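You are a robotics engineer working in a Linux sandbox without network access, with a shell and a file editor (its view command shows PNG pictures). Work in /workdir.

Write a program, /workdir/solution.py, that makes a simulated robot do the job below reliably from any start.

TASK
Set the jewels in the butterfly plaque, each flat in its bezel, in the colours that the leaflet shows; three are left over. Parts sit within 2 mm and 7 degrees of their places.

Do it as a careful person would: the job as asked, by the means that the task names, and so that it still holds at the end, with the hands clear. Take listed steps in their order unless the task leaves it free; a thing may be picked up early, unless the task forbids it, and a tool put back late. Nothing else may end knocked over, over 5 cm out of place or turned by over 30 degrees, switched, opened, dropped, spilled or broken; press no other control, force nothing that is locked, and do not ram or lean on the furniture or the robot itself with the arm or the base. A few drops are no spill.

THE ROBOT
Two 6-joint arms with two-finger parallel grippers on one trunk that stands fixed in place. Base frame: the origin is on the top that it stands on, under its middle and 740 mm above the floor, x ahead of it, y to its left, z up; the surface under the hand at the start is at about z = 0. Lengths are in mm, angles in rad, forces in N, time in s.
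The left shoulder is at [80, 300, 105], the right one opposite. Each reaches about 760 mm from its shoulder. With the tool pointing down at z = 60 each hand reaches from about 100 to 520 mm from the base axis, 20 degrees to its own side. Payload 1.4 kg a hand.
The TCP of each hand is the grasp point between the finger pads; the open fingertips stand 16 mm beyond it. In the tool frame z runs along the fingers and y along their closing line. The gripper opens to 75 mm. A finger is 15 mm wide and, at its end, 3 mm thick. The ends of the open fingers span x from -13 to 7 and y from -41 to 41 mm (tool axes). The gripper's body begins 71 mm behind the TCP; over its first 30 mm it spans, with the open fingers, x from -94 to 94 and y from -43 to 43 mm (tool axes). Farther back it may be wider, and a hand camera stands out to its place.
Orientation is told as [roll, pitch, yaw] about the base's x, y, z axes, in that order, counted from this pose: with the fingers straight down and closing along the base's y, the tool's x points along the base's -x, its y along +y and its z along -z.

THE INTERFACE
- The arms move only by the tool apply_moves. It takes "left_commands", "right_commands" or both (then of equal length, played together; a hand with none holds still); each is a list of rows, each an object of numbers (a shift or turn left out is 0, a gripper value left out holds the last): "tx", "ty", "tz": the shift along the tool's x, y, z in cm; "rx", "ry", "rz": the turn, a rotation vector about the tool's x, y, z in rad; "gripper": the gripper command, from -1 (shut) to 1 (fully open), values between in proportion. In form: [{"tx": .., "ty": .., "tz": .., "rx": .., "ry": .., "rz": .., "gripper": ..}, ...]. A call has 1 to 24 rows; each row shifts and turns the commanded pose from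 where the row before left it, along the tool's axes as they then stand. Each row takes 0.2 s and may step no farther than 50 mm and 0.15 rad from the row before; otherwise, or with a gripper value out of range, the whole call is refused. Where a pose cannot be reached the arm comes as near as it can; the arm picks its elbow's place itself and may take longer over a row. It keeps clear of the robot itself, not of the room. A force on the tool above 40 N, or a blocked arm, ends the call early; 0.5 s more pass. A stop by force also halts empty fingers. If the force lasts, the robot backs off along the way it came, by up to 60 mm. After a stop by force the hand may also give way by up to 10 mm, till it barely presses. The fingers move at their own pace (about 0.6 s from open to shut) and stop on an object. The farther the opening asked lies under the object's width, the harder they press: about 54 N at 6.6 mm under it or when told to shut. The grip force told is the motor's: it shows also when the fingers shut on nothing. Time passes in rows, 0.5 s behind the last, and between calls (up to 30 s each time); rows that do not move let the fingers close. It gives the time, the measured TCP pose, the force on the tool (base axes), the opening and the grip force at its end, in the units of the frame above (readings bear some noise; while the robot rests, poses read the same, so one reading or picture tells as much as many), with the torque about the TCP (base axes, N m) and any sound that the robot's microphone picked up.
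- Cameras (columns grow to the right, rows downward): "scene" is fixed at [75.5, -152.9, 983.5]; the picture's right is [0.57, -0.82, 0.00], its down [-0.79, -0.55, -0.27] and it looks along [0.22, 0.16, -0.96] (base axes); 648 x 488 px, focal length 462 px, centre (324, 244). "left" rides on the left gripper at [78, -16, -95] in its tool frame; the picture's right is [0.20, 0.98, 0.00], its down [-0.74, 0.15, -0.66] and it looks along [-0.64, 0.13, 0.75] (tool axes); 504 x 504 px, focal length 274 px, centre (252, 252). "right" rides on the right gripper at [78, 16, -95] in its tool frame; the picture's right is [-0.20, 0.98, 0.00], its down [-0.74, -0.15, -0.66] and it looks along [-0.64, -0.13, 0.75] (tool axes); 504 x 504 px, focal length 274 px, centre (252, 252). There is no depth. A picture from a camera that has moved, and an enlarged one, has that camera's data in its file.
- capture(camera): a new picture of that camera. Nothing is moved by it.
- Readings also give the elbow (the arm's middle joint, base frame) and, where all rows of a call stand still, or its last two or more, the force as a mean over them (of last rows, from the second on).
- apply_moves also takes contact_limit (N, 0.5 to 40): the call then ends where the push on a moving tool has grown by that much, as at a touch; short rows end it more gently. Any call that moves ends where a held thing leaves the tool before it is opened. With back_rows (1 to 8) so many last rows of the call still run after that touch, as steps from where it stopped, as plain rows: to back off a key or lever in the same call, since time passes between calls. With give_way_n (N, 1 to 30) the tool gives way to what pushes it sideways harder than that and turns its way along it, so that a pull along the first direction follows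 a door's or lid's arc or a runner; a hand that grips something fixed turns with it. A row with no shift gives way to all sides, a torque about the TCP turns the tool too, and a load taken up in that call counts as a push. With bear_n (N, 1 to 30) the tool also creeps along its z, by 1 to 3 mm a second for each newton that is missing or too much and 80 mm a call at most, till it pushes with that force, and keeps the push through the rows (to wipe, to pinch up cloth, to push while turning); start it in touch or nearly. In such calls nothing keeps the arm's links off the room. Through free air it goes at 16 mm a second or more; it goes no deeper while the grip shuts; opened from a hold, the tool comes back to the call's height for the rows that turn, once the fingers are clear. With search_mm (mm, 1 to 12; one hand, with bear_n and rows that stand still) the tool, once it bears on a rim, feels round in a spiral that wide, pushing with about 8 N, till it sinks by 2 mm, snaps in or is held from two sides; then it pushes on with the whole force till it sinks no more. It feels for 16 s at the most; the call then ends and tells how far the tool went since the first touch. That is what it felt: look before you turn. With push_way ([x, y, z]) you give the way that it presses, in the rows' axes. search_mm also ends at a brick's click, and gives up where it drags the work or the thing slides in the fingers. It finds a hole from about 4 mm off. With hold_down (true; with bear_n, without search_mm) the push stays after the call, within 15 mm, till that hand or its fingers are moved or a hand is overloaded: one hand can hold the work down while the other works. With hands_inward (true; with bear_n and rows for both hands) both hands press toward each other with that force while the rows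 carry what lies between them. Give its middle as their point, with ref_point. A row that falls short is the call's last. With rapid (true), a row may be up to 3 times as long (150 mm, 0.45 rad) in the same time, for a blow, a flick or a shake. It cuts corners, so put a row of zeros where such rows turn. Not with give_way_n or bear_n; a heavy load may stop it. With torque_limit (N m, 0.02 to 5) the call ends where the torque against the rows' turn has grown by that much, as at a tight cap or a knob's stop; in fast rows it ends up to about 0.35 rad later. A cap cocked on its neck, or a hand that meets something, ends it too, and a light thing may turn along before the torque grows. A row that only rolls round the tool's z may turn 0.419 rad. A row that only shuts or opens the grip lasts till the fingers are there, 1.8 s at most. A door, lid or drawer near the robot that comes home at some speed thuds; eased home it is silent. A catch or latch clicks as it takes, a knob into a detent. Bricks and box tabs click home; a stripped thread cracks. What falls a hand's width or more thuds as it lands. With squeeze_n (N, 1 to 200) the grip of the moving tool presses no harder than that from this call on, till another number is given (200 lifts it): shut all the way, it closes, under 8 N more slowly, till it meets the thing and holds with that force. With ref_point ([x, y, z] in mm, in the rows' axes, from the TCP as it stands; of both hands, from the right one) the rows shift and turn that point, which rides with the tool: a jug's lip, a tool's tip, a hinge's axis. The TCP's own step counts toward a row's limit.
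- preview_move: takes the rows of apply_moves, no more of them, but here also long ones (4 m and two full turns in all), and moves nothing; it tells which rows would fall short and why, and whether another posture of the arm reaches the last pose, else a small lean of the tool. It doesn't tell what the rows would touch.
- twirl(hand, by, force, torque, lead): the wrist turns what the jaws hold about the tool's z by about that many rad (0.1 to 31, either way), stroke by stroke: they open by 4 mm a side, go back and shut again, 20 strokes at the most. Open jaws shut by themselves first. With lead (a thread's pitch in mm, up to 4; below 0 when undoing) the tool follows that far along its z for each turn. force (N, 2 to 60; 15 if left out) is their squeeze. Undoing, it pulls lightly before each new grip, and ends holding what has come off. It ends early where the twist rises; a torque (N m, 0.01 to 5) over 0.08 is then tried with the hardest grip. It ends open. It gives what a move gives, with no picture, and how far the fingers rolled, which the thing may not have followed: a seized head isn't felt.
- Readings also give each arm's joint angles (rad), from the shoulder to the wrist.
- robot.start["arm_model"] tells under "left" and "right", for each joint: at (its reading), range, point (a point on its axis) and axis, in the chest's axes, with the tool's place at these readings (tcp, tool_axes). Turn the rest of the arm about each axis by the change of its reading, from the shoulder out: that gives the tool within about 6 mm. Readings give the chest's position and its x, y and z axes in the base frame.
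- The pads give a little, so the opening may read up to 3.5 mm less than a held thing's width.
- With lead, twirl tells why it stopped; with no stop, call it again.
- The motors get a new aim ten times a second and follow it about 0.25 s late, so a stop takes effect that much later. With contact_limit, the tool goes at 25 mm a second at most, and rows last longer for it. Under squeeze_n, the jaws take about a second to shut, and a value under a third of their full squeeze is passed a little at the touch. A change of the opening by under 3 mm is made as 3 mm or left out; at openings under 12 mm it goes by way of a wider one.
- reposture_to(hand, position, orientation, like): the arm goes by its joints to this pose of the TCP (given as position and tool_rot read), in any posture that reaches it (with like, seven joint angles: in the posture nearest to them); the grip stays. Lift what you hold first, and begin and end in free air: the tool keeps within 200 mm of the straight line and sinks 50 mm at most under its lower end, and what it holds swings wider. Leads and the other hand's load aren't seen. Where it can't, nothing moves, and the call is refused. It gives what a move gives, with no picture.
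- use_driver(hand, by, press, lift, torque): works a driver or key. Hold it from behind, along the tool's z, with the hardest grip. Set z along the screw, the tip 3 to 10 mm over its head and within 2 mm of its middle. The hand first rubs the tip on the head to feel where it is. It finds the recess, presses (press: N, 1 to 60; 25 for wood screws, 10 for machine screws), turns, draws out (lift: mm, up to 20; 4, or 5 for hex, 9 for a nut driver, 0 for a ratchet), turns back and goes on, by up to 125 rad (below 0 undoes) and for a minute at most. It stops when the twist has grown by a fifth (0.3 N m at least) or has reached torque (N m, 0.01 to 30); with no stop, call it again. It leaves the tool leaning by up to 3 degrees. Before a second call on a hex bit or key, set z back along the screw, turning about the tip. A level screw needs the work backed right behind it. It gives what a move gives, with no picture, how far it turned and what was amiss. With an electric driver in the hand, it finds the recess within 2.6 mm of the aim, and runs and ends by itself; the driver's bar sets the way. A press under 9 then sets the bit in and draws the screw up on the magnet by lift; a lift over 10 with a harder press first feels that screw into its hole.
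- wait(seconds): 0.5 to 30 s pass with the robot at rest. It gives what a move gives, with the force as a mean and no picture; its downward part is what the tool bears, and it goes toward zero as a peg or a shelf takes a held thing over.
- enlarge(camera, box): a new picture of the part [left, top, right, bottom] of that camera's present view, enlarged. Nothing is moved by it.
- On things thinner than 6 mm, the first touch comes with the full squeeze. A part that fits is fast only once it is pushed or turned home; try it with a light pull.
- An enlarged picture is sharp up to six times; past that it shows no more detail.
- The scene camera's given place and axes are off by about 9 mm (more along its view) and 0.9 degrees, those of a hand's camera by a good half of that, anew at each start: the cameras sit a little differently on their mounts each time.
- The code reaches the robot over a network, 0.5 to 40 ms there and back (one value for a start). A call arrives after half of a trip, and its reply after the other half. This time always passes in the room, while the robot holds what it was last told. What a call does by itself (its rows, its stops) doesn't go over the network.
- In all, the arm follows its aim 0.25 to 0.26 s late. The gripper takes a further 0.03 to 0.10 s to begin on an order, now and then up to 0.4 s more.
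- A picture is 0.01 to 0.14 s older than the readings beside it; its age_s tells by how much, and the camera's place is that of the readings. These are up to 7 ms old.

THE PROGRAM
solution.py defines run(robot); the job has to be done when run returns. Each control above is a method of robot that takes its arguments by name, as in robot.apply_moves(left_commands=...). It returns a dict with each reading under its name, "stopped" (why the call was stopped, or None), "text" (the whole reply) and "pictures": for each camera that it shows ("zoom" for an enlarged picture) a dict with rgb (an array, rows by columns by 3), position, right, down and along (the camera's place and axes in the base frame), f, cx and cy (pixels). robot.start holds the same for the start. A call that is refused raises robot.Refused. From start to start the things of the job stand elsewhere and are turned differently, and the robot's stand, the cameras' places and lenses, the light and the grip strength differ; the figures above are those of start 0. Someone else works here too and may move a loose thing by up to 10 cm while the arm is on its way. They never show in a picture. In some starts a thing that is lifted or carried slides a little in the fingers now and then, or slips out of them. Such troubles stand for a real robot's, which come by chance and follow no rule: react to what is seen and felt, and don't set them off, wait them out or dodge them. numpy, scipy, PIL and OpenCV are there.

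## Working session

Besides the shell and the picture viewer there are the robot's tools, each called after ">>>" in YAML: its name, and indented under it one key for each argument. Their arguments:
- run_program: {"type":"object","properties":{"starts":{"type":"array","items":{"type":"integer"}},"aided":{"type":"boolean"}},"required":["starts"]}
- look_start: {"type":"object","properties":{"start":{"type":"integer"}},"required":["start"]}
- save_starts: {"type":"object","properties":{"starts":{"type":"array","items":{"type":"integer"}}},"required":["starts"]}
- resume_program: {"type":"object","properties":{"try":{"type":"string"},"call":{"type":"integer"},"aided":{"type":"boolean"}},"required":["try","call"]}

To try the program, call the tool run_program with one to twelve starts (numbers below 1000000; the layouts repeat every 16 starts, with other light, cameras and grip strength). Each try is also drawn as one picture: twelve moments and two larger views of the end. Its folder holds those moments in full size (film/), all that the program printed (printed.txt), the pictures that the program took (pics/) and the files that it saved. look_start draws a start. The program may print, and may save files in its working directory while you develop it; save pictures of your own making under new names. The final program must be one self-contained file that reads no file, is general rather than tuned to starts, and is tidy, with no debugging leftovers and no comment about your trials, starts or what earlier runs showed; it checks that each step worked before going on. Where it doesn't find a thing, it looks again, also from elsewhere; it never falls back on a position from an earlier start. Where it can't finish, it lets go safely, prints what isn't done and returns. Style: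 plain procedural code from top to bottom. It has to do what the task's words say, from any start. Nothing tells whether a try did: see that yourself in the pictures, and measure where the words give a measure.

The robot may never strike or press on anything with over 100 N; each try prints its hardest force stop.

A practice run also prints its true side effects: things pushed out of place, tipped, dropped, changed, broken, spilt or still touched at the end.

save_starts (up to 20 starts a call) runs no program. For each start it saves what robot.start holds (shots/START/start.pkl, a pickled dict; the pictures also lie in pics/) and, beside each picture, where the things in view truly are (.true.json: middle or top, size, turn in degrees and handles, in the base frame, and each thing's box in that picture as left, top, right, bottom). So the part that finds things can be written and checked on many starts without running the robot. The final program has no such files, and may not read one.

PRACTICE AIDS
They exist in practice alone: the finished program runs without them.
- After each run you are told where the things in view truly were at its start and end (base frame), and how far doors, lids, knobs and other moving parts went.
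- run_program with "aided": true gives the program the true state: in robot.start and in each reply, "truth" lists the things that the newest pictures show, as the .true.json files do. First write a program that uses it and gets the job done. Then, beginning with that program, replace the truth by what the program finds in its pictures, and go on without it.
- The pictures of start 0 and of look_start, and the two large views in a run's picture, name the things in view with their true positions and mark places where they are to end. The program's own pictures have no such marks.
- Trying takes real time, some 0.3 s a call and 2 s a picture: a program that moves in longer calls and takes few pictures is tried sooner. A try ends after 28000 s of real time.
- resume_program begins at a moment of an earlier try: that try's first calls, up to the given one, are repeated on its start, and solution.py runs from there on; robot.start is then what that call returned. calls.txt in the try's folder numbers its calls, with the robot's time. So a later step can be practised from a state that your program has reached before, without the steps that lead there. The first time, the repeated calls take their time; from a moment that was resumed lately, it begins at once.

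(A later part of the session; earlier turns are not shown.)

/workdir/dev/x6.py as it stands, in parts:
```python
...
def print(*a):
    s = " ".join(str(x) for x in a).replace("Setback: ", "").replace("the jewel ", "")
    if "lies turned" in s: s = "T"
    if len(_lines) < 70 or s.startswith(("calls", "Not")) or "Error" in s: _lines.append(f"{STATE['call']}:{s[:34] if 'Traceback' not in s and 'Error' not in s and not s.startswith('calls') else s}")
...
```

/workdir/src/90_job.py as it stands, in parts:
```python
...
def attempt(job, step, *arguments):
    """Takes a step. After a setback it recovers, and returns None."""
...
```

```bash
cd /workdir; cat src/60_calibration.py src/65_leaflet.py src/70_survey.py
```

```text
# ---------------------------------------------------------------- where things are

TRAVEL_HEIGHT = 62.0
NEAR, FAR = np.array([[5, 5, 3, 0.015, 0.015, 0.02], [22, 22, 12, 0.06, 0.06, 0.08]])  # how far off the plaque may seem
VIEW_NOISE = np.array([0.9, 0.9, 0.6, 0.004, 0.004, 0.004])  # the play of the gears, which no reading shows
VIEWPOINTS = [(80, 0.9, (60, 0)), (80, -0.9, (-60, 0)), (70, 0, (0, 40)), (70, 0, (0, -40)), (70, 0.5, (-40, 0)),
              (70, -0.5, (40, 0)), (90, 1.3, (0, 0)), (90, -1.3, (0, 0))]  # height, turn of the hand, aim on the plaque


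def upright_hand(arm, radius, bearing, height, turn=0.0, pitch=0.0):
    """A pose of the hand, told from the arm's foot."""
    place = SHOULDERS[arm.side] * [1, 1, 0] + rot_z(bearing) @ [radius, 0, height]
    return pose(place, rot_z(bearing) @ rot_y(pitch) @ rot_z(turn))


def bearing_of(arm, place):
    offset = place[:2] - SHOULDERS[arm.side][:2]
    return np.linalg.norm(offset), np.arctan2(offset[1], offset[0])


def room_for(arm, hand):
    """How easily the arm takes a pose: above 0 it is within its joints' ranges and clear of the robot and the wall."""
    q = joints_for(arm, hand)
    if joint_margin(q) < 0:
        return -1.0
    camera, body, tips, wrist = carry(forward(q), [CAMERA_POINT, BODY_POINT, (0, 0, 0), WRIST_POINT])[:, :2]
    mast = -SHOULDERS[arm.side][:2]
    forearm = wrist * np.clip(mast @ wrist / (wrist @ wrist), 0, 1)
    from_own_foot = np.linalg.norm([camera, body, wrist], axis=1) - [CAMERA_CLEAR, 135, 130]
    from_mast = np.linalg.norm([camera, tips, wrist, forearm] - mast, axis=1) - [110, 110, 95, 80]
    from_other_foot = np.linalg.norm([camera, body, wrist] - mast * [0, 2], axis=1) - [130, 150, 150]
    elbow_room = 62 + (20 + UPPER_ARM * np.sin(q[1])) * abs(np.sin(q[0]))
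    gap = min(*from_own_foot, *from_other_foot, *from_mast, 2 * elbow_room)
    return min(joint_margin(q) - 0.06, q[2] - ELBOW_STRETCHED, gap / 200)


def lift(arm):
    """Raises the hand straight up, or by the shoulder alone where the arm is too far stretched for that."""
    hand = hand_of(arm)
    rise = TRAVEL_HEIGHT - hand[2, 3]
    if rise > 8:
        goal = raised(hand, rise)
        if joint_margin(joints_for(arm, goal)) < 0.03:
            radius, bearing = bearing_of(arm, hand[:3, 3])
            shoulder = pose(SHOULDERS[arm.side], rot_z(bearing))
            goal = shoulder @ pose(axes=rot_y(-rise / radius)) @ inverse(shoulder) @ hand
        move(arm, goal, 15.0)


def back_off(arm):
    """Frees a raised hand that has come too near the robot. It tries the way to the table's middle first."""
    for turn in (0, 1, -1, 2, -2):
        hand = hand_of(arm)
        way = rot_z(turn) @ unit(([300, 0, 0] - hand[:3, 3]) * [1, 1, 0])
        with suppress(Setback):
            return move(arm, pose(40 * way + [0, 0, 5]) @ hand, 10.0)


def park(job, arm):
    """Swings an arm outward, just as far as it takes to leave the plaque free."""
    if not arm.parked:
        swing = 0 if job.plaque is None else np.arcsin(np.clip((arm.outward * job.plaque[1, 3] + 40) / 250, 0, 0.85))
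        lift(arm)
        move(arm, upright_hand(arm, 250, arm.outward * swing, TRAVEL_HEIGHT if arm.held else 100))
        arm.parked = job.plaque is not None


def travel(job, arm, hand):
    """Goes to a pose above the things on the table, with the other arm out of the way."""
    for other in job.arms:
        if other is not arm:
            park(job, other)
    lift(arm)
    settle(arm, hand, within=5.0)


def look_at(job, arm, place):
    """Holds the camera high, with a place on the table in the part of its view that the fingers leave free."""
    radius, bearing = bearing_of(arm, np.array(place))
    pitch = np.clip(0.3 - np.arctan2(radius - 170, 250), -0.7, 0.2)
    hands = [upright_hand(arm, out - 120 * pitch, bearing, height - 220 * pitch, pitch=pitch)
             for out in (197, 230, 265, 300) for height in (140, 120, 100)]
    travel(job, arm, max(hands, key=lambda hand: min(room_for(arm, hand), 0.02)))


def free_arms(job, place):
    """The arms that hold nothing, the one nearest to a place first."""
    return sorted((arm for arm in job.arms if not arm.held), key=lambda arm: bearing_of(arm, np.array(place))[0])


def fit_plaque(arm, picture, expected, spreads):
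    """The plaque's pose in a hand camera's frame, sought ever farther from where it is expected; or None."""
    for spread in spreads:
        start = expected if spread is None else catch_plaque(picture, expected, spread)
        X = track_plaque(picture, start, fingers_of(arm))
        if X is not None:
            return X
    return None


def find_plaque(job):
    """Looks for the plaque from above: where it was, and then across the table. Returns the arm that saw it."""
    for place in ([] if job.plaque is None else [job.plaque[:2, 3]]) + [(280, y) for y in (50, 250, -150)]:
        for arm in free_arms(job, place):
            look_at(job, arm, place)
            guess = inverse(camera_of(arm)) @ guess_plaque(take_picture(job.robot, arm.side), camera_of(arm), place)
            picture = picture_of(job.robot, arm.side, carry(guess, plaque_corners(25)))
            X = fit_plaque(arm, picture, guess, [FAR / 2, FAR, NEAR])
            if X is not None:
                job.plaque = levelled(camera_of(arm) @ X, PLAQUE_TOP)
                for other in job.arms:
                    other.parked = False
                return arm
    raise Setback("the plaque is nowhere to be seen")


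def see_plaque(job, arm, spreads):
    """The plaque's pose as a hand camera shows it. It corrects the arm's model, or the place of a moved plaque."""
    expected = inverse(camera_of(arm)) @ job.plaque
    X = fit_plaque(arm, picture_of(job.robot, arm.side, carry(expected, plaque_corners(45))), expected, spreads)
    if X is None:
        return None

    def misfit(model):
        return to_vector(inverse(hand_of(arm, model)) @ job.plaque @ inverse(mount_of(arm, model) @ X))

    noise = VIEW_NOISE * max(np.linalg.norm(X[:3, 3]) / 220, 1)
    if not learn(arm, misfit, noise):
        if not job.calibrated or tilt_of(camera_of(arm) @ X) > 0.05:
            return None
        job.plaque = levelled(camera_of(arm) @ X, PLAQUE_TOP)
        learn(arm, misfit, noise)
    return camera_of(arm) @ X


def find_fingertip(picture, pixel):
    """The end of a dark finger that points up into a bright part of the picture, near a pixel."""
    level, scale = blurred(picture["rgb"].max(-1), 1.0), picture["f"] / 140
    rows, columns = np.indices(level.shape)
    window = (abs(columns - pixel[0]) < 16 * scale) & (abs(rows - pixel[1]) < 14 * scale)
    dark, bright = np.percentile(level[window], [4, 70])
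    mask = (level < 0.65 * dark + 0.35 * bright) & window
    labels = ndimage.label(cv2.morphologyEx(mask.astype(np.uint8), cv2.MORPH_OPEN, disc(1.2 * scale)))[0]
    finger = labels == np.bincount(labels[labels > 0], minlength=2)[1:].argmax() + 1
    if bright < 1.6 * dark or finger.sum() < 10 * scale ** 2 or rows[finger].min() < pixel[1] - 13 * scale:
        return None
    top = rows[finger].min()
    return np.array([columns[finger & (rows < top + 0.7 * scale)].mean(), top - 0.5])


def see_fingertips(arm, sightings):
    """Adds where the camera shows each open fingertip. Once two views agree on both, it learns how the camera sits."""
    tips = np.array([(FINGER_SECTIONS[0][1], side * (arm.opening / 2 + 1.8), 0) for side in (1, -1)])
    for tip, rays in zip(carry(inverse(mount_of(arm)), tips), sightings):
        picture = picture_of(arm.robot, arm.side, [tip])
        pixel = find_fingertip(picture, project(picture, tip))
        if pixel is not None:
            rays.append(ray_of(picture, pixel))
    agreed = [[(a + b) / 2 for a, b in combinations(rays, 2) if np.linalg.norm(a - b) < 0.003] for rays in sightings]

    def misfit(model):
        seen = carry(inverse(mount_of(arm, model)), tips)
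        return (seen / seen[:, 2:] - [np.median(rays, 0) for rays in agreed])[:, :2].ravel() * 140

    return all(agreed) and learn(arm, misfit, np.full(4, 0.3))


def view_plaque(job, arm, height, turn, shift):
    """Looks at the plaque from close by, if possible behind the fingertips. Returns whether the view fitted."""
    radius, bearing = bearing_of(arm, carry(job.plaque, [*shift, 0]))
    for pitch, short in [(0, 0), (0, -35), (-0.2, 0), (0, 35), (-0.2, 35), (-0.4, 0), (-0.4, 40), (-0.55, 40),
                         (-0.55, 90), (-0.55, 140), (-0.55, 190)]:
        hand = upright_hand(arm, radius - short, bearing, PLAQUE_TOP, turn, pitch)
        way = hand[:3, :3] @ CAMERA_MOUNTS[arm.side][:3, 3]
        hand[:3, 3] += way * (height - PLAQUE_TOP) / way[2]
        if room_for(arm, hand) > 0.02:
            travel(job, arm, hand)
            return see_plaque(job, arm, [FAR, FAR / 2, FAR * 1.6]) is not None
    return False


def view_from_above(job, arm):
    look_at(job, arm, job.plaque[:2, 3])
    return see_plaque(job, arm, [FAR, FAR / 2, FAR * 1.6]) is not None


def learn_arm(job, arm):
    """Looks at the plaque and the fingertips from several sides, to learn where the hand truly is."""
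    views, tips_seen, sightings = view_from_above(job, arm), False, ([], [])
    for count, (height, turn, shift) in enumerate(VIEWPOINTS):
        if count - views < 3 and view_plaque(job, arm, height if views else 100, turn, shift):
            views += 1
            tips_seen = tips_seen or see_fingertips(arm, sightings)
            if views >= 4 and tips_seen:
                return
    raise Setback(f"the views of the {arm.side} hand camera do not agree")


def calibrate(job):
    """Finds the plaque and learns both arms' models. The first view is repeated to tell that the plaque lay still."""
    for arm in job.arms:
        arm.model, arm.doubt = np.zeros(len(MODEL_SPREAD)), np.diag(MODEL_SPREAD ** 2)
    first = find_plaque(job)
    learn_arm(job, first)
    foot = foot_of(first, first.model)
    shift = pose(SHOULDERS[first.side]) @ inverse(levelled(foot, SHOULDERS[first.side][2]))
    job.plaque, first.model[:6] = shift @ job.plaque, to_vector(pose(-SHOULDERS[first.side]) @ shift @ foot)
    learn_arm(job, next(arm for arm in job.arms if arm is not first))
    if not view_from_above(job, first):
        raise Setback("the plaque did not lie still")
    job.calibrated = True


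# ---------------------------------------------------------------- the leaflet

BEZEL_MIDDLES = np.array([carry(seat, [*SHAPES[bezel[0]].outline.mean(0), 0])[:2]
                          for bezel, seat in zip(BEZELS, SEATS)])


def colourful_places(picture, count):
    """Pixels around which many different colours lie close together, the most varied first."""
    colours = picture["colours"]
    variety = sum(np.tanh(blurred((abs(colours) > 0.2) & (hue_gap(np.angle(colours), hue) < 0.3), 12) * 100)
                  for hue in np.linspace(-np.pi, np.pi, 12, endpoint=False))
    return [pixel for pixel, _ in peaks(variety, 35, count)]


def match_drawing(picture):
    """Finds the drawing of the finished plaque. Returns the hue that it shows in each bezel, or None."""
    blobs = coloured_blobs(picture, 6)
    blobs = sorted(blobs, key=lambda blob: -cv2.contourArea(blob.outline))[:70]
    if len(blobs) < len(BEZELS):
        return None
    middles = np.array([blob.middle for blob in blobs])
    areas = np.array([cv2.contourArea(blob.outline) for blob in blobs])
    corners = np.c_[BEZEL_MIDDLES, np.ones(len(BEZELS))]
    triples = np.indices([len(blobs)] * 3).reshape(3, -1).T
    maps = np.linalg.inv(corners[[0, 3, 4]]) @ middles[triples]
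    squares = -np.linalg.det(maps[:, :2])
    plausible = (abs(np.log(areas[triples] / np.maximum(330 * squares, 1e-3)[:, None])) < 1).all(1)
    plausible &= (maps[:, :2] ** 2).sum((1, 2)) < 3.5 * squares
    if not plausible.any():
        return None
    maps, scales = maps[plausible], np.sqrt(squares[plausible])
    gaps, nearest = cKDTree(middles).query(corners @ maps)
    gaps /= scales[:, None]
    best = np.minimum(gaps, 14).sum(1).argmin()
    close = gaps[best] < 14
    if close.sum() < len(BEZELS) - 1:
        return None
    drawn = cv2.findHomography(BEZEL_MIDDLES[close], middles[nearest[best]][close])[0]
    patch = np.vstack([[0, 0], ellipse(6, 2.5, 2.5), ellipse(12, 5, 5)])
    pixels = cv2.perspectiveTransform(BEZEL_MIDDLES[:, None] + patch, drawn)
    errors = np.linalg.norm(pixels[:, 0] - middles[nearest[best]], axis=1) / scales[best]
    colours = (sample(picture["colours"].real, pixels) + 1j * sample(picture["colours"].imag, pixels)).mean(1)
    if errors[close].max() > 5 or abs(colours).min() < 0.18 or abs(np.exp(1j * np.angle(colours)).mean()) > 0.6:
        return None
    return np.angle(colours)


def leaflet_hues(robot, camera):
    for pixel in colourful_places(take_picture(robot, camera), 6):
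        hues = match_drawing(take_picture(robot, camera, [pixel], 122))
        if hues is not None:
            return hues
    return None


def read_leaflet(job):
    """The hue for each bezel. Where the scene camera cannot make them out, the hand cameras look behind the plaque."""
    job.hues = leaflet_hues(job.robot, "scene")
    for aside in (0, -150, 150):
        place = job.plaque[:2, 3] + [330, aside]
        for arm in free_arms(job, place):
            if job.hues is None:
                look_at(job, arm, place)
                job.hues = leaflet_hues(job.robot, arm.side)


# ---------------------------------------------------------------- finding the jewels

# How far off a jewel's pose may be:
RESTING = np.array([2, 2, 3, 0.04, 0.04, 0.1])
FALLEN = np.array([2, 2, 3, 0.15, 0.15, 0.12])
IN_HAND = np.array([3, 3, 3, 0.08, 0.08, 0.08])


def from_plaque(job, places):
    return beyond_edge(job.plaque, PLAQUE_HALF, places)


def from_trays(job, places):
    return np.min([beyond_edge(tray, TRAY_HALF, places) for tray in job.trays], 0, initial=np.inf)


def pose_of(job, jewel):
    return jewel.pose if jewel.seat is None else job.plaque @ SEATS[jewel.seat]


def place_of(job, picture, camera, pixel):
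    """The middle of a jewel that shows at a pixel: on the plaque, or else beside it."""
    place = on_level(picture, camera, pixel, PLAQUE_TOP + 11)
    return place if from_plaque(job, place) < 5 else on_level(picture, camera, pixel, TRAY_FLOOR + 10)


def new_jewel(shape, hue, T):
    return SimpleNamespace(shape=shape, hue=hue, pose=T, seat=None, inspected=False)


def identify_upright(job, arm, picture, spot):
    """The jewel that explains a coloured spot best if it rests on its base, or None; with how well it fits."""
    camera = camera_of(arm)
    on_plaque = from_plaque(job, place_of(job, picture, camera, spot.middle)) < 0
    floor, spread = (PLAQUE_TOP + BEZEL_HEIGHT / 2, FALLEN) if on_plaque else (TRAY_FLOOR, RESTING)
    matches = [match_outline(picture, camera, spot, shape, floor) for shape in SHAPES.values()]
    matches.sort(key=lambda match: match[0])
    best = (0.2, None)
    for misfit, shape, T in matches[:3]:
        if misfit < matches[0][0] + 0.6:
            score, X = find_jewel(picture, shape.top, spot.hue, inverse(camera) @ T, spread, fingers_of(arm))
            best = max(best, (score - 0.1 * misfit, new_jewel(shape, spot.hue, camera @ X)), key=lambda fit: fit[0])
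    return best


def identify(job, arm, place, hue, within, shape=None):
    """Looks closely for a jewel of a colour near a place. If its shape is given, it may lie any way up."""
    camera = camera_of(arm)
    picture = picture_of(job.robot, arm.side, carry(inverse(camera), ring(pose(place), within + 24, 0)))

    def middle_of(spot):
        return on_level(picture, camera, spot.middle, place[2])

    spots = [spot for spot in jewel_spots(picture, camera)
             if hue_gap(spot.hue, hue) < 0.25 and np.linalg.norm(middle_of(spot) - place) < within]
    spots.sort(key=lambda spot: np.linalg.norm(middle_of(spot) - place))
    score, jewel = identify_upright(job, arm, picture, spots[0]) if spots else (0, None)
    if shape and jewel and jewel.shape is not shape:
        score, jewel = 0, None
    for middle in [place] + [middle_of(spot) for spot in spots[:1]]:
        if shape and score < 0.3:
            fit, X = find_tumbled(picture, shape.whole, hue, inverse(camera) @ pose(middle), fingers_of(arm))
            if fit > 0.5:
                score, jewel = fit, new_jewel(shape, hue, camera @ X)
    seated = [pose_of(job, other) for other in job.jewels if other.seat is not None]
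    return jewel if jewel and all(apart(jewel.pose @ JEWEL_MIDDLE, T) > 13 for T in seated) else None


def is_known(job, place, hue, within):
    return any(apart(pose_of(job, jewel) @ JEWEL_MIDDLE, pose(place)) < within and hue_gap(jewel.hue, hue) < 0.3
               for jewel in job.jewels)


def note_jewel(job, arm, place, hue, index):
    """Adds the jewel near a place to the known ones, if there is a new one. With an index it has to fit that bezel."""
    camera = camera_of(arm)
    around = carry(inverse(camera), ring(pose(place), 16, 0))
    wide = job.robot.start["pictures"][arm.side]
    clear = in_picture(wide, project(wide, around), 3).all() and not behind_fingers(fingers_of(arm), around).any()
    steep = apart(camera, pose(place)) < 1.5 * camera[2, 3]
    if clear and steep and not is_known(job, place, hue, 20 if index is None else 13):
        jewel = identify(job, arm, place, hue, 14, None if index is None else SHAPES[BEZELS[index][0]])
        if jewel and not is_known(job, (jewel.pose @ JEWEL_MIDDLE)[:3, 3], hue, 13):
            job.jewels.append(jewel)


def note_coloured(job, arm, index=None):
    """Notes the jewels beside the plaque that show by their colour; or those for one bezel, wherever they lie."""
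    camera, picture = camera_of(arm), take_picture(job.robot, arm.side)
    for spot in jewel_spots(picture, camera):
        place = place_of(job, picture, camera, spot.middle)
        if from_plaque(job, place) > 15 if index is None else hue_gap(job.hues[index], spot.hue) < 0.4:
            note_jewel(job, arm, place, spot.hue, index)


def note_strays(job, arm, place, index):
    """A jewel that lies upside down shows little colour. This looks at whatever else is unexplained around a place."""
    view = inverse(camera_of(arm))
    picture = picture_of(job.robot, arm.side, carry(view, ring(pose((*place, 0)), 110)))
    plaque = fit_plaque(arm, picture, view @ job.plaque, [None, NEAR])
    bodies = fingers_of(arm) + [carry(view @ pose_of(job, jewel), jewel.shape.whole.corners) for jewel in job.jewels]
    scale = picture["f"] / carry(view, (*place, 0))[2]
    for pixel in odd_pixels(picture, scale, view @ job.plaque if plaque is None else plaque, bodies, 4):
        if is_short(job, index):
            note_jewel(job, arm, place_of(job, picture, camera_of(arm), pixel), job.hues[index], index)


def forget(job, jewel):
    job.jewels = [other for other in job.jewels if other is not jewel]


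def forget_around(job, T):
    """Something was moved near a place, maybe a whole tray: what lay loose there has to be found anew."""
    job.jewels = [jewel for jewel in job.jewels if jewel.seat is not None or apart(jewel.pose, T) > 250]
    job.vacated = [place for place in job.vacated if apart(place, T) > 250]
    job.last_missed = T[:2, 3]


def fits(job, jewel, index):
    return jewel.shape.name == BEZELS[index][0] and hue_gap(jewel.hue, job.hues[index]) < 0.4


def fitting_jewels(job, index):
    return [jewel for jewel in job.jewels if jewel.seat is None and fits(job, jewel, index)]


def empty_bezels(job):
    return [index for index in range(len(BEZELS)) if all(jewel.seat != index for jewel in job.jewels)]


def is_short(job, index):
    """Whether fewer jewels for a bezel are known than the plaque still needs of that kind."""
    alike = [other for other in empty_bezels(job)
             if BEZELS[other][0] == BEZELS[index][0] and hue_gap(job.hues[other], job.hues[index]) < 0.4]
    return len(fitting_jewels(job, index)) < len(alike)


def beside_plaque(job, aside, distances):
    """Each arm, with places to look at on its own side of the plaque."""
    return [(arm, (x, job.plaque[1, 3] + arm.outward * aside)) for arm in job.arms for x in distances]


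def locate_trays(job):
    """Tells the trays by the grid that the jewels form. A known tray keeps its place while a jewel lies on its grid."""
    places = np.reshape([carry(jewel.pose, jewel.shape.middle) for jewel in job.jewels if jewel.seat is None], (-1, 3))

    def on_grid(tray):
        return places[(np.linalg.norm(places[:, None, :2] - carry(tray, TRAY_GRID)[:, :2], axis=-1) < 11).any(1)]

    job.trays = [tray for tray in job.trays if len(on_grid(tray))]
    for a, b in permutations(places, 2):
        tray = flat_pose(*(a + b)[:2] / 2, 0, np.arctan2(b[1] - a[1], b[0] - a[0])) @ pose((0, TRAY_GRID[1, 1], 0))
        if abs(np.linalg.norm(b - a) - np.ptp(TRAY_GRID[:, 0])) < 9 and len(on_grid(tray)) >= 5:
            job.trays = [other for other in job.trays if apart(other, tray) > 160]
            job.trays.append(raised(tray, np.median(on_grid(tray)[:, 2]) - TRAY_FLOOR))


def survey_trays(job):
    for arm, place in beside_plaque(job, 280, (420, 280, 150)):
        look_at(job, arm, place)
        note_coloured(job, arm)
    locate_trays(job)


def search_jewels(job, index):
    """The loose jewels for a bezel. While one is missing it looks from place to place, first where one was lost."""
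    views = [(arm, job.last_missed) for arm in free_arms(job, job.last_missed)]
    for aside, distances in ((230, (330, 180, 520)), (0, (180, 330, 520)), (340, (400, 220))):
        views += beside_plaque(job, aside, distances)
    views += [(arm, SHOULDERS[arm.side][:2] + (90, aside)) for arm in job.arms for aside in (-50, 50)]
    for arm, place in views:
        if is_short(job, index):
            look_at(job, arm, place)
            note_coloured(job, arm, index)
        if is_short(job, index):
            note_strays(job, arm, place, index)
    return fitting_jewels(job, index)
```

```bash
cd /workdir; cat src/80_planning.py src/85_handling.py src/90_job.py
```

```text
# ---------------------------------------------------------------- choosing the hand and the grip

GRIP_HEIGHT = 6.2  # of the fingertips over a jewel's base: above the bezel's rim, on the jewel's upright sides
PITCHES = (0, -0.12, 0.12, -0.24, 0.24, -0.36, 0.36, -0.48, 0.48)
LEANS = ((-0.82, 0.58), (-0.68, 0.5), (-0.5, 0.35), (-0.25, 0.15))  # ranges of the hand's pitch for a tipped jewel
CLEARANCE = 8.0  # between an open finger and the jewel
# Outer points of the fingers and the camera; y counts from the finger's inner side.
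HAND_OUTLINE = [(22, 8, 30), (52, 16, 52), (88, 22, 68), (-12, 22, 70), (-85, 8, 104), (-100, 8, 120)]


def setting_grips(shape):
    """Grips for an upright jewel: the pose of the hand in the jewel's frame, the jewel's width there and a cost."""
    return [SimpleNamespace(width=width, spoilt=False, cost=3 * abs(pitch) + 6 * pitch ** 2 + 0.02 * width,
                            hand=pose((shape.grip_x, 0, GRIP_HEIGHT + 4.5 * abs(pitch)), rot_z(yaw) @ rot_y(pitch)))
            for yaw, width in shape.grips for pitch in PITCHES]


def rescuing_grips(shape, T):
    """Grips from all sides, for a jewel that lies tipped or in a tight place and has to be set down elsewhere first.

    The farther the hand leans toward the crown, the more upright it can set the jewel down.
    The pads should meet the jewel squarely, and where it is widest."""
    heading = T[:, 2] if abs(T[2, 2]) < 0.95 else T[:, 0]
    yaws = np.arctan2(heading[1], heading[0]) + np.arange(24) * np.pi / 12
    middles = [flat_pose(*(T @ JEWEL_MIDDLE)[:3, 3], yaw) for yaw in yaws]
    spans = np.array([carry(inverse(middle) @ T, shape.whole.edge_points)[:, 1] for middle in middles])
    widths = np.ptp(spans, axis=1)
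    skews = abs(np.roll(widths, 1) - np.roll(widths, -1)) / widths
    for middle, span, width, skew in zip(middles, spans, widths, skews):
        for lean in {0, *np.ravel(LEANS)}:
            hand = inverse(T) @ middle @ pose((0, span.min() + width / 2, 0), rot_y(lean)) @ pose((0, 0, -2.5))
            x, y, z = carry(inverse(hand), shape.whole.edge_points).T
            missed = width - np.ptp(y[(abs(x) < 7) & (z > 0.5)])
            cost = 4 + 3 * tilt_of(hand) ** 2 + 0.5 * lean ** 2 + 4 * abs(hand[2, 1])
            cost += 8 * skew + 4 * missed - 0.02 * max(width, 26)
            yield SimpleNamespace(width=width, spoilt=True, hand=hand, cost=cost)


def alike_poses(shape, T):
    """The poses in which a jewel looks the same."""
    return [T @ flat_pose(0, 0, 0, 2 * np.pi * k / shape.folds) for k in range(shape.folds)]


def open_points(hand, width, points):
    """Points of one finger and the same of the other, opened for a jewel."""
    return carry(hand, [(x, side * (width / 2 + CLEARANCE + y), z) for x, y, z in points for side in (1, -1)])


def crowding(job, jewel, T, grip):
    """A cost for fingertips near the floor, a tray's rim or other jewels. It is infinite where the hand would touch."""
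    hand, bottom = T @ grip.hand, carry(T, jewel.shape.whole.corners)[:, 2].min()
    tips = open_points(hand, grip.width, [(x, y, 0) for x in (-6, 0, 7) for y in (-6, -1, 4)])
    outline = open_points(hand, grip.width, HAND_OUTLINE)
    others = [carry(pose_of(job, other), other.shape.top.edge_points[::2])[:, :2] for other in job.jewels
              if other is not jewel and apart(pose_of(job, other), hand) < 200]
    others = cKDTree(np.vstack([np.empty((0, 2))] + others))
    tips_over, outline_over = (points[:, 2] - np.where(from_plaque(job, points) < 3, PLAQUE_TOP, bottom)
                               for points in (tips, outline))
    outline_over -= 11 * (others.query(outline[:, :2])[0] < 25)
    ahead, aside, _ = carry(hand, np.add(WRIST_POINT, (0, 0, 30))) - job.plaque[:3, 3]
    at_leaflet = abs(aside) < 280 and ahead > max(190, hand[0, 3] - job.plaque[0, 3] + 45)
    if tips_over.min() < 0 or outline_over.min() < 13 or at_leaflet or abs(aside) > 530:
        return np.inf
    gap = others.query(tips[:, :2])[0].min()
    at_rim = (abs(from_trays(job, tips) + 1.5) < 6) & (tips[:, 2] < TRAY_RIM + 3)
    return 0.5 * max(5 - gap, 0) ** 2 + 20 * (gap < 1.5) + 20 * at_rim.any() + 0.15 * max(4 - tips_over.min(), 0) ** 2


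def stance_cost(job, arm, jewel, T, grip):
    """How hard it is for an arm to have a jewel at the pose T. What was tried before costs more."""
    hand = T @ grip.hand
    if tilt_of(hand) > 1.0 or room_for(arm, hand) <= 0:
        return np.inf
    room = min(room_for(arm, hand), room_for(arm, raised(hand, TRAVEL_HEIGHT - hand[2, 3])))
    if room <= 0:
        return np.inf
    cost = 0.12 * joints_for(arm, hand)[5] ** 2 + 3 * max(0.2 - room, 0) + bearing_of(arm, hand[:3, 3])[0] / 1000
    cost += 0.6 * sum(apart(hand, tried) < 15 and abs(hand - tried)[:3, :3].max() < 0.2 for tried in job.tried)
    return cost + 4 * hand[2, 1] ** 2 + crowding(job, jewel, T, grip)


def best_stance(job, arm, jewel, T, grip):
    """The easiest way for an arm to have a jewel at the pose T: its cost, and the one of the alike poses to take."""
    stances = [(stance_cost(job, arm, jewel, alike, grip), alike) for alike in alike_poses(jewel.shape, T)]
    return min(stances, key=lambda stance: stance[0])


def best_transfer(job, jewel, start, goal, limit=np.inf):
    """The best arm and grip to take a jewel up at one pose and, if a goal is given, to set it down there."""
    best = SimpleNamespace(cost=limit, arm=None)
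    grips = setting_grips(jewel.shape) if tilt_of(start) < TIPPED else []
    if goal is None:
        grips += rescuing_grips(jewel.shape, start)
    for grip in sorted(grips, key=lambda grip: grip.cost):
        for arm in job.arms:
            if grip.cost < best.cost:
                cost, alike = best_stance(job, arm, jewel, start, grip)
                if goal is not None and cost + grip.cost < best.cost:
                    cost += best_stance(job, arm, jewel, goal, grip)[0]
                if cost + grip.cost < best.cost:
                    best = SimpleNamespace(cost=cost + grip.cost, arm=arm, grip=grip, jewel=jewel, start=alike)
    return best


def resting_places(job, jewel):
    """Free places for a jewel, each with a cost: where one was taken, down a tray's middle, and by the plaque."""
    loose = [other for other in job.jewels if other.seat is None]
    amid = [tray @ pose((x, 0, TRAY_FLOOR)) for tray in job.trays for x in (-66, 0, 66)]
    table = [(x, y, 0) for x in range(140, int(job.plaque[0, 3]) + 100, 50) for y in range(-350, 351, 50)]
    table = [pose(place) for place in table if 45 < from_plaque(job, place) < 160 and from_trays(job, place) > 40]
    for T in job.vacated + amid + table:
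        room = min([60] + [apart(T, other.pose) for other in loose if other is not jewel])
        if room > 43 and from_plaque(job, T[:3, 3]) > 35:
            yield (60 - room) / 6, T


def resting_poses(arm, place):
    """Poses of the held jewel on a place: level, or as near to that as the hand can lean."""
    x, y, z = arm.grip.hand[2, :3]
    if abs(y) > 0.8:  # the fingers are on its base and its crown
        leans = [rot_x(np.sign(y) * roll) for roll in (0, 0.5, 0.68)]
    else:
        leans = [rot_y(pitch) for pitch in {np.clip(np.arctan2(-x, z), *limits) for limits in LEANS}]
    for lean in leans:
        T = pose(axes=lean @ arm.grip.hand[:3, :3].T) @ inverse(JEWEL_MIDDLE)
        T = raised(T, -carry(T, arm.held.shape.whole.corners)[:, 2].min())
        yield from (flat_pose(*place[:3, 3], yaw) @ T for yaw in np.arange(0, 6.2, np.pi / 6))


def best_relay(job, arm, goal):
    """Where to set down the held jewel, if possible so that it comes to rest upright and can be brought to the goal.

    If the arm can get to no free place, that is where it was taken."""
    best, jewel, relays = (np.inf, arm.held.pose), arm.held, []
    for cost, place in resting_places(job, jewel):
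        cost += apart(place, hand_of(arm)) / 1000
        for T in resting_poses(arm, place):
            leaning = 5 * tilt_of(T) * (1 + tilt_of(T))
            relays.append((cost + stance_cost(job, arm, jewel, T, arm.grip) + leaning, T, place[2, 3]))
    for cost, T, floor in sorted(relays, key=lambda relay: relay[0])[:150]:
        if cost < best[0] and goal is not None:
            limit = min(best[0] - cost + 1e-6, 6.0)
            cost += limit if tilt_of(T) > 0.7 else best_transfer(job, jewel, levelled(T, floor), goal, limit).cost
        best = min(best, (cost, T), key=lambda relay: relay[0])
    return best[1]


# ---------------------------------------------------------------- taking and setting

SQUEEZE = 20.0


def nearest_alike(shape, T, model):
    return min(alike_poses(shape, T), key=lambda alike: abs(yaw_of(inverse(model) @ alike)))


def go_above(job, arm, hand):
    job.tried.append(hand)
    travel(job, arm, raised(hand, TRAVEL_HEIGHT - hand[2, 3]))


def see_jewel(arm, jewel, T, spread):
    """Measures a jewel near the pose T with a hand camera. Returns its pose, or None."""
    X = inverse(camera_of(arm)) @ T
    around = ring(pose((X @ JEWEL_MIDDLE)[:3, 3]), abs(jewel.shape.outline).max() + 10, 0)
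    picture = picture_of(arm.robot, arm.side, around)
    solid, tries = jewel.shape.whole if tilt_of(T) > TIPPED else jewel.shape.top, []
    for widening in (1, 2.5, 4):
        wider = spread * np.minimum(widening, [2, 2, 2, 4, 4, 4])
        tries.append(find_jewel(picture, solid, jewel.hue, X, wider, fingers_of(arm)))
        score, found = max(tries, key=lambda fit: fit[0])
        if score > 0.4:
            break
    return nearest_alike(jewel.shape, camera_of(arm) @ found, T) if score > 0.28 else None


def is_empty(arm):
    return arm.opening < 8


def see_held(arm):
    """Measures how the jewel sits between the fingers. A grip that would not get it into a bezel is spoilt."""
    if is_empty(arm):
        raise Setback("the jewel is not between the fingers")
    T = see_jewel(arm, arm.held, hand_of(arm) @ inverse(arm.grip.hand), IN_HAND)
    if T is not None:
        arm.grip.hand = inverse(T) @ hand_of(arm)
    fingertips = carry(arm.grip.hand, [(x, y * arm.opening / 2, 0) for x in (-5, 5) for y in (-1, 1)])
    if T is None or tilt_of(arm.grip.hand) > 0.7 or fingertips[:, 2].min() < 1.5:
        arm.grip.spoilt = True


def reach_round(arm, jewel, grip):
    """Brings the open fingers to a jewel's sides. A hand that leans far may lose sight of it there."""
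    set_fingers(arm, grip.width + 2 * CLEARANCE)
    settle(arm, raised(jewel.pose @ grip.hand, 18), within=2.5)
    for attempt in range(6):
        T = jewel.pose
        settle(arm, (levelled(T, T[2, 3]) if tilt_of(T) < 0.06 else T) @ grip.hand, within=1.5, step=10.0)
        T = see_jewel(arm, jewel, T, RESTING * [1.5, 1.5, 1, 1, 1, 1])
        if T is None or apart(T, jewel.pose) > CLEARANCE or angle_between(T, jewel.pose) > 0.25:
            if tilt_of(hand_of(arm)) > 0.6:
                return
            raise Setback("the jewel is not between the open fingers")
        jewel.pose = T
        error = to_vector(inverse(T @ grip.hand) @ hand_of(arm))
        error[2] = hand_of(arm)[2, 3] - (T @ grip.hand)[2, 3]
        if (abs(error) < np.array([2.0, 2.5, 1.6, 0.06, 0.06, 0.06]) * (1 + 0.1 * attempt)).all():
            return
    raise Setback("the fingers do not come to the jewel's sides")


def pick(job, plan):
    """Takes up a jewel, after the hand camera has shown the fingers at its sides."""
    arm, jewel, grip = plan.arm, plan.jewel, plan.grip
    set_fingers(arm, MAX_OPENING)
    go_above(job, arm, plan.start @ grip.hand)
    seen = identify(job, arm, (plan.start @ JEWEL_MIDDLE)[:3, 3], jewel.hue, 28, jewel.shape)
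    if seen is None:
        forget_around(job, plan.start)
        survey_trays(job)
        raise Setback("the jewel is not where it was")
    T = jewel.pose = nearest_alike(jewel.shape, seen.pose, plan.start)
    if abs(yaw_of(inverse(plan.start) @ T)) > 0.3 or np.linalg.norm((T - plan.start)[2, :3]) > 0.12:
        raise Setback("the jewel lies turned")
    job.tried += 2 * [T @ grip.hand]
    reach_round(arm, jewel, grip)
    set_fingers(arm, 0, squeeze_n=SQUEEZE)
    if abs(arm.opening - grip.width) > 4.5:
        set_fingers(arm, grip.width + 2 * CLEARANCE)
        raise Setback("the fingers did not close on the jewel's sides")
    arm.held, arm.grip = jewel, grip
    on_tray = from_trays(job, jewel.pose[:3, 3]) < -30 and tilt_of(jewel.pose) < 0.1
    if on_tray and all(apart(jewel.pose, place) > 30 for place in job.vacated):
        job.vacated.append(jewel.pose)
    move(arm, raised(hand_of(arm), 15), 10.0)
    see_held(arm)


def let_go(arm):
    """Opens the fingers just clear of the jewel, and raises them off it."""
    jewel, arm.held = arm.held, None
    jewel.pose = hand_of(arm) @ inverse(arm.grip.hand)
    set_fingers(arm, arm.opening + 11)
    hand = hand_of(arm)
    move(arm, hand @ pose(16 * unit(hand[2, :3] * [1, 0, 1])), 5.0)


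def see_seat(job, arm, index, model, spreads):
    """The pose in which a jewel, turned about like the model, lies in a bezel, as the hand camera shows it."""
    plaque = see_plaque(job, arm, spreads)
    if plaque is None:
        find_plaque(job)
    if plaque is None or apart(plaque @ SEATS[index], model) > 15 or abs(yaw_of(inverse(plaque) @ job.plaque)) > 0.1:
        raise Setback("the plaque is not where it was")
    return nearest_alike(SHAPES[BEZELS[index][0]], plaque @ SEATS[index], model)


def misplacement(shape, T, seat):
    """How far a jewel is from its seat: sideways at its worst corner, and upward at its lowest and its highest."""
    corners = at_height(shape.outline, 0)
    offsets = carry(inverse(nearest_alike(shape, seat, T)) @ T, corners) - corners
    return np.linalg.norm(offsets[:, :2], axis=1).max(), offsets[:, 2].min(), offsets[:, 2].max()


def see_misplacement(job, arm, index, seat, anew):
    """The seat, and how far aside of it and above it the held jewel is. With anew, the grip is measured too."""
    seat = see_seat(job, arm, index, seat, [None, NEAR, FAR])
    if anew:
        see_held(arm)
    if arm.grip.spoilt:
        raise Setback("the jewel has shifted in the fingers")
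    aside, _, top = misplacement(arm.held.shape, hand_of(arm) @ inverse(arm.grip.hand), seat)
    return seat, aside, top


def sink(job, arm, index, seat):
    """Lines the jewel up over the rim and lowers it. Returns the seat, and whether the jewel went in."""
    for look in range(5):
        settle(arm, raised(seat, BEZEL_HEIGHT + 3) @ arm.grip.hand, within=1.0, step=6.0)
        seat, aside, top = see_misplacement(job, arm, index, seat, look == 0)
        if aside < 1.1 + 0.15 * look and top < BEZEL_HEIGHT + 6:
            break
    for deep_enough in (1.4, 2.2, 2.8):
        move(arm, raised(seat, -1.5) @ arm.grip.hand, 3.0, touching=True)
        seat, aside, top = see_misplacement(job, arm, index, seat, True)
        if top < deep_enough and aside < 2.0:
            return seat, True
    return seat, False


def is_seated(job, arm, jewel, index):
    """Looks whether a jewel lies flat in a bezel, and notes where it is."""
    seat = see_seat(job, arm, index, job.plaque @ SEATS[index], [None, NEAR, FAR])
    T, jewel.seat = see_jewel(arm, jewel, seat, IN_HAND), None
    jewel.pose = seat if T is None else T
    aside, bottom, top = misplacement(jewel.shape, jewel.pose, seat)
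    if T is not None and aside < 1.6 and top < 1.8 and top - bottom < 1.8:
        jewel.seat = index
    return jewel.seat is not None


def set_in_bezel(job, arm, index, seat):
    jewel = arm.held
    go_above(job, arm, seat @ arm.grip.hand)
    seat = see_misplacement(job, arm, index, seat, True)[0]
    settle(arm, raised(seat, 18) @ arm.grip.hand, within=2.0)
    for _ in range(4):
        seat, sunk = sink(job, arm, index, seat)
        if sunk:
            break
    else:
        arm.grip.spoilt = True
        raise Setback("the jewel does not sink into its bezel")
    let_go(arm)
    if not is_seated(job, arm, jewel, index):
        raise Setback("the jewel does not lie flat in its bezel")


def set_down(job, arm, T):
    """Sets the held jewel down at a free place."""
    go_above(job, arm, T @ arm.grip.hand)
    see_held(arm)
    settle(arm, raised(T, 10) @ arm.grip.hand, within=2.5)
    move(arm, raised(T, -3) @ arm.grip.hand, 3.0, touching=True)
    let_go(arm)


# ---------------------------------------------------------------- the job

DIRECT_LIMIT = 5.0  # beyond this cost a jewel is rather set down on the way and taken anew


def advance(job, index):
    """Takes the next step toward filling a bezel. Returns False if there is no jewel for it."""
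    seat = job.plaque @ SEATS[index]
    for arm in job.arms:
        if arm.held:
            cost, alike = best_stance(job, arm, arm.held, seat, arm.grip)
            if not fits(job, arm.held, index):
                set_down(job, arm, best_relay(job, arm, None))
            elif cost < DIRECT_LIMIT and not arm.grip.spoilt:
                set_in_bezel(job, arm, index, alike)
            else:
                set_down(job, arm, best_relay(job, arm, seat))
            return True
    jewels = search_jewels(job, index)
    if not jewels:
        return False
    jewels = [jewel for jewel in jewels if from_plaque(job, jewel.pose[:3, 3]) < 0] or jewels
    plans = [best_transfer(job, jewel, jewel.pose, seat, DIRECT_LIMIT) for jewel in jewels]
    if not any(plan.arm for plan in plans):
        plans = [best_transfer(job, jewel, jewel.pose, None) for jewel in jewels]
    if not any(plan.arm for plan in plans):
        job.last_missed = jewels[0].pose[:2, 3]
        forget(job, jewels[0])
        raise Setback("no hand can get at the jewel")
    pick(job, min(plans, key=lambda plan: plan.cost))
    return True


def recover(job):
    """After a setback: raises the hands. A jewel that has left the fingers has to be found anew."""
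    for arm in job.arms:
        if arm.held and is_empty(arm):
            job.last_missed = hand_of(arm)[:2, 3]
            forget(job, arm.held)
            arm.held = None
        try:
            lift(arm)
        finally:
            if arm.blocked:
                back_off(arm)
                arm.blocked = False
        if not arm.held:
            set_fingers(arm, MAX_OPENING)


def attempt(job, step, *arguments):
    """Takes a step. After a setback it recovers, and returns None."""
    try:
        return step(job, *arguments)
    except Setback as setback:
        print(f"Setback: {setback}")
    for _ in range(3):
        try:
            return recover(job)
        except Setback as setback:
            print(f"Setback: {setback}")


def fill(job, index):
    for _ in range(24):
        if index not in empty_bezels(job) or attempt(job, advance, index) is False:
            break


def inspect(job, jewel):
    """Looks once more at a jewel that was set."""
    plan = best_transfer(job, jewel, pose_of(job, jewel), None)
    if plan.arm is None:
        return True
    set_fingers(plan.arm, MAX_OPENING)
    go_above(job, plan.arm, plan.start @ plan.grip.hand)
    return is_seated(job, plan.arm, jewel, jewel.seat)


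def put_away(job, arm):
    if arm.held:
        set_down(job, arm, best_relay(job, arm, None))
    park(job, arm)
    return True


def run(robot):
    job = SimpleNamespace(
        robot=robot, arms=[make_arm(robot, side) for side in SHOULDERS], calibrated=False, plaque=None, hues=None,
        jewels=[], trays=[], vacated=[], tried=[], last_missed=(300, 0))
    for _ in range(5):
        if not job.calibrated:
            attempt(job, calibrate)
    for _ in range(2):
        if job.calibrated and job.hues is None:
            attempt(job, read_leaflet)
    for _ in range(3):
        if job.hues is not None and empty_bezels(job):
            attempt(job, survey_trays)
            for index in empty_bezels(job):
                fill(job, index)
            for jewel in 2 * list(job.jewels):
                if jewel.seat is not None and not jewel.inspected:
                    jewel.inspected = attempt(job, inspect, jewel)
    for arm in job.arms:
        attempt(job, put_away, arm) or attempt(job, put_away, arm)
    for index in empty_bezels(job):
        print(f"Not done: the {BEZELS[index][0]} at {BEZELS[index][1:3]} on the plaque")
```

```bash
cd /workdir
python - <<'E'
import re
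p='src/90_job.py'; s=open(p).read()
s=s.replace('''    """Takes a step. After a setback it recovers, and returns None."""
    try:
        return step(job, *arguments)
    except Setback as setback:''','''    """Takes a step. After a setback, or a picture that could not be worked out, it recovers and returns None."""
    try:
        return step(job, *arguments)
    except (Setback, ValueError, cv2.error) as setback:''')
s=s.replace('''        attempt(job, put_away, arm) or attempt(job, put_away, arm)
''','''        for _ in range(3):
            if attempt(job, put_away, arm):
                break
''')
open(p,'w').write(s)
E
./build.sh; cd dev; cat t9.py | head -40; time python t9.py 2>&1 | tail -8
```

```text
from dd import *
import time
D=drops();ims=[];ok=0;rng=np.random.default_rng(1)
sel=[int(a) for a in sys.argv[1:]] or [i for i,e in enumerate(D) if e['truth']['tilt']>20 or i%4==0];out=[];neg=[]
for i in sel:
    e=D[i];P=pic(e['n'],e['zoom']);cam=e['camera'];t=e['truth'];c=np.array(t['centre']);sh=SHAPES[t['name'].split()[1]]
    if sh.name!=e['shape']: continue
    f='/workdir/tmp/cen%d.npy'%i
    c0=np.load(f) if os.path.exists(f) else c
    t0=time.time();s,Xj=find_tumbled(P,sh.whole,e['hue'],inverse(cam)@pose(c0+np.r_[rng.normal(size=2)*3,0]),e['fingers']);T=cam@Xj
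    tl=np.degrees(tilt_of(T));good=abs(tl-t['tilt'])<8;ok+=good
    if good: np.save(f,carry(T,[0,0,8]))
    out.append(f"{i}:{s:.2f}"+('' if good else f"!{tl:.0f}/{t['tilt']}"))
    if not good or len(sel)<20:
        im=bright(P['rgb']);dots(im,jewel_edges(P,sh.whole,Xj,e['fingers'])[1],(255,0,255),1.2);im=im[100:404,100:404].copy();cv2.putText(im,f"{i} {sh.name[:4]} {s:.2f}",(3,22),0,0.7,(255,0,0),2);ims.append(im)
    if c[2]>22:
        B=[(e['plaque']@S)[:3,3] for S in SEATS];B=[b for b in B if 36<np.linalg.norm(b[:2]-c[:2])<52]
        if B:
            s,_=find_tumbled(P,sh.whole,e['hue'],inverse(cam)@pose(B[0]+[0,0,6]),e['fingers']);neg.append(f"{i}:{s:.2f}")
print(' '.join(out));print(ok,len(out),time.time()-t0);print('neg',' '.join(neg))
if ims: show(ims[:24],6,size=252)
0:0.82 1:0.80 2:0.85 3:0.78 4:0.67 5:0.61 6:0.77 7:0.63 8:0.89 9:0.43 10:0.48 12:0.82 16:0.92 18:0.73 19:0.73 20:0.79 22:0.58 23:0.72 24:0.91 27:0.78 28:0.91 29:0.77 30:0.70 32:0.44!172/8 36:0.76 37:0.69 38:0.67 40:0.82 41:0.65 42:0.62 44:0.94 48:0.83 50:0.59 51:0.68 52:0.78 53:0.65 54:0.56 56:0.83 57:0.79 58:0.56 60:0.83 64:0.74 65:0.85 66:0.72 68:0.83
44 45 2.7605226039886475
neg 1:0.31 2:0.43 12:0.39 16:0.33 22:0.23 23:0.31 29:0.25 30:0.60 32:0.30 37:0.36 38:0.30 41:0.25 42:0.29 44:0.37 53:0.36 54:0.29 64:0.26 68:0.38
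real	1m18.026s
user	2m18.766s
sys	0m2.900s
```

```bash
cd /workdir; sed -n 50,66p src/90_job.py; tail -12 solution.py; python -c "import solution; print('ok')"; cmp lib.py solution.py && echo plain
```

```text
            set_fingers(arm, MAX_OPENING)


def attempt(job, step, *arguments):
    """Takes a step. After a setback, or a picture that could not be worked out, it recovers and returns None."""
    try:
        return step(job, *arguments)
    except (Setback, ValueError, cv2.error) as setback:
        print(f"Setback: {setback}")
    for _ in range(3):
        try:
            return recover(job)
        except Setback as setback:
            print(f"Setback: {setback}")


def fill(job, index):
            attempt(job, survey_trays)
            for index in empty_bezels(job):
                fill(job, index)
            for jewel in 2 * list(job.jewels):
                if jewel.seat is not None and not jewel.inspected:
                    jewel.inspected = attempt(job, inspect, jewel)
    for arm in job.arms:
        for _ in range(3):
            if attempt(job, put_away, arm):
                break
    for index in empty_bezels(job):
        print(f"Not done: the {BEZELS[index][0]} at {BEZELS[index][1:3]} on the plaque")
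ok
plain
```

```bash
cd /workdir; cat dev/x6.py; cat build.sh; ./build.sh dev/x6.py; wc -l solution.py
```

```text
STATE["cap"] = 2600
_set = set_in_bezel; _done = set(); _rng = []
def set_in_bezel(job, arm, index, seat):
    if not _rng: _rng.append(np.random.default_rng(int(abs(job.plaque[0, 3]) * 1000)))
    rng = _rng[0]
    if index in _done: return _set(job, arm, index, seat)
    _done.add(index); jewel = arm.held
    for _ in range(300):
        p = jewel.pose[:3, 3] + (seat[:3, 3] - jewel.pose[:3, 3]) * rng.uniform(0.1, 1.0)
        r, b = bearing_of(arm, p)
        hand = upright_hand(arm, r, b, rng.uniform(58, 70), rng.uniform(-1, 1), rng.uniform(-0.6, 0.4)) @ pose(axes=rot_x(rng.choice([-1, 1]) * rng.uniform(0.3, 0.7)))
        if room_for(arm, hand) > 0.03 and carry(hand, [(x, y, 70) for x in (-94, 94) for y in (-62, 62)])[:, 2].min() > 50 and carry(hand, WRIST_POINT)[0] < job.plaque[0, 3] + 170: break
    else:
        return _set(job, arm, index, seat)
    travel(job, arm, hand); set_fingers(arm, 75); move(arm, raised(hand_of(arm), 15)); set_fingers(arm, 0)
    LOG.append(dict(kind="drop", call=STATE["call"], index=index, p=p))
    raise Setback(f"DROP {index}")
_lines = []
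def print(*a):
    s = " ".join(str(x) for x in a).replace("Setback: ", "").replace("the jewel ", "")
    if "lies turned" in s: s = "T"
    if len(_lines) < 70 or s.startswith(("calls", "Not")) or "Error" in s: _lines.append(f"{STATE['call']}:{s[:34] if 'Traceback' not in s and 'Error' not in s and not s.startswith('calls') else s}")
_run2 = run
def run(robot):
    _run2(robot); _print(" | ".join(_lines))
#!/bin/bash
cd /workdir
cat src/*.py > lib.py
if [ -n "$1" ]; then cat lib.py dev/rec.py "$@" > solution.py; else cp lib.py solution.py; fi
python3 -m py_compile solution.py
1862 solution.py
```

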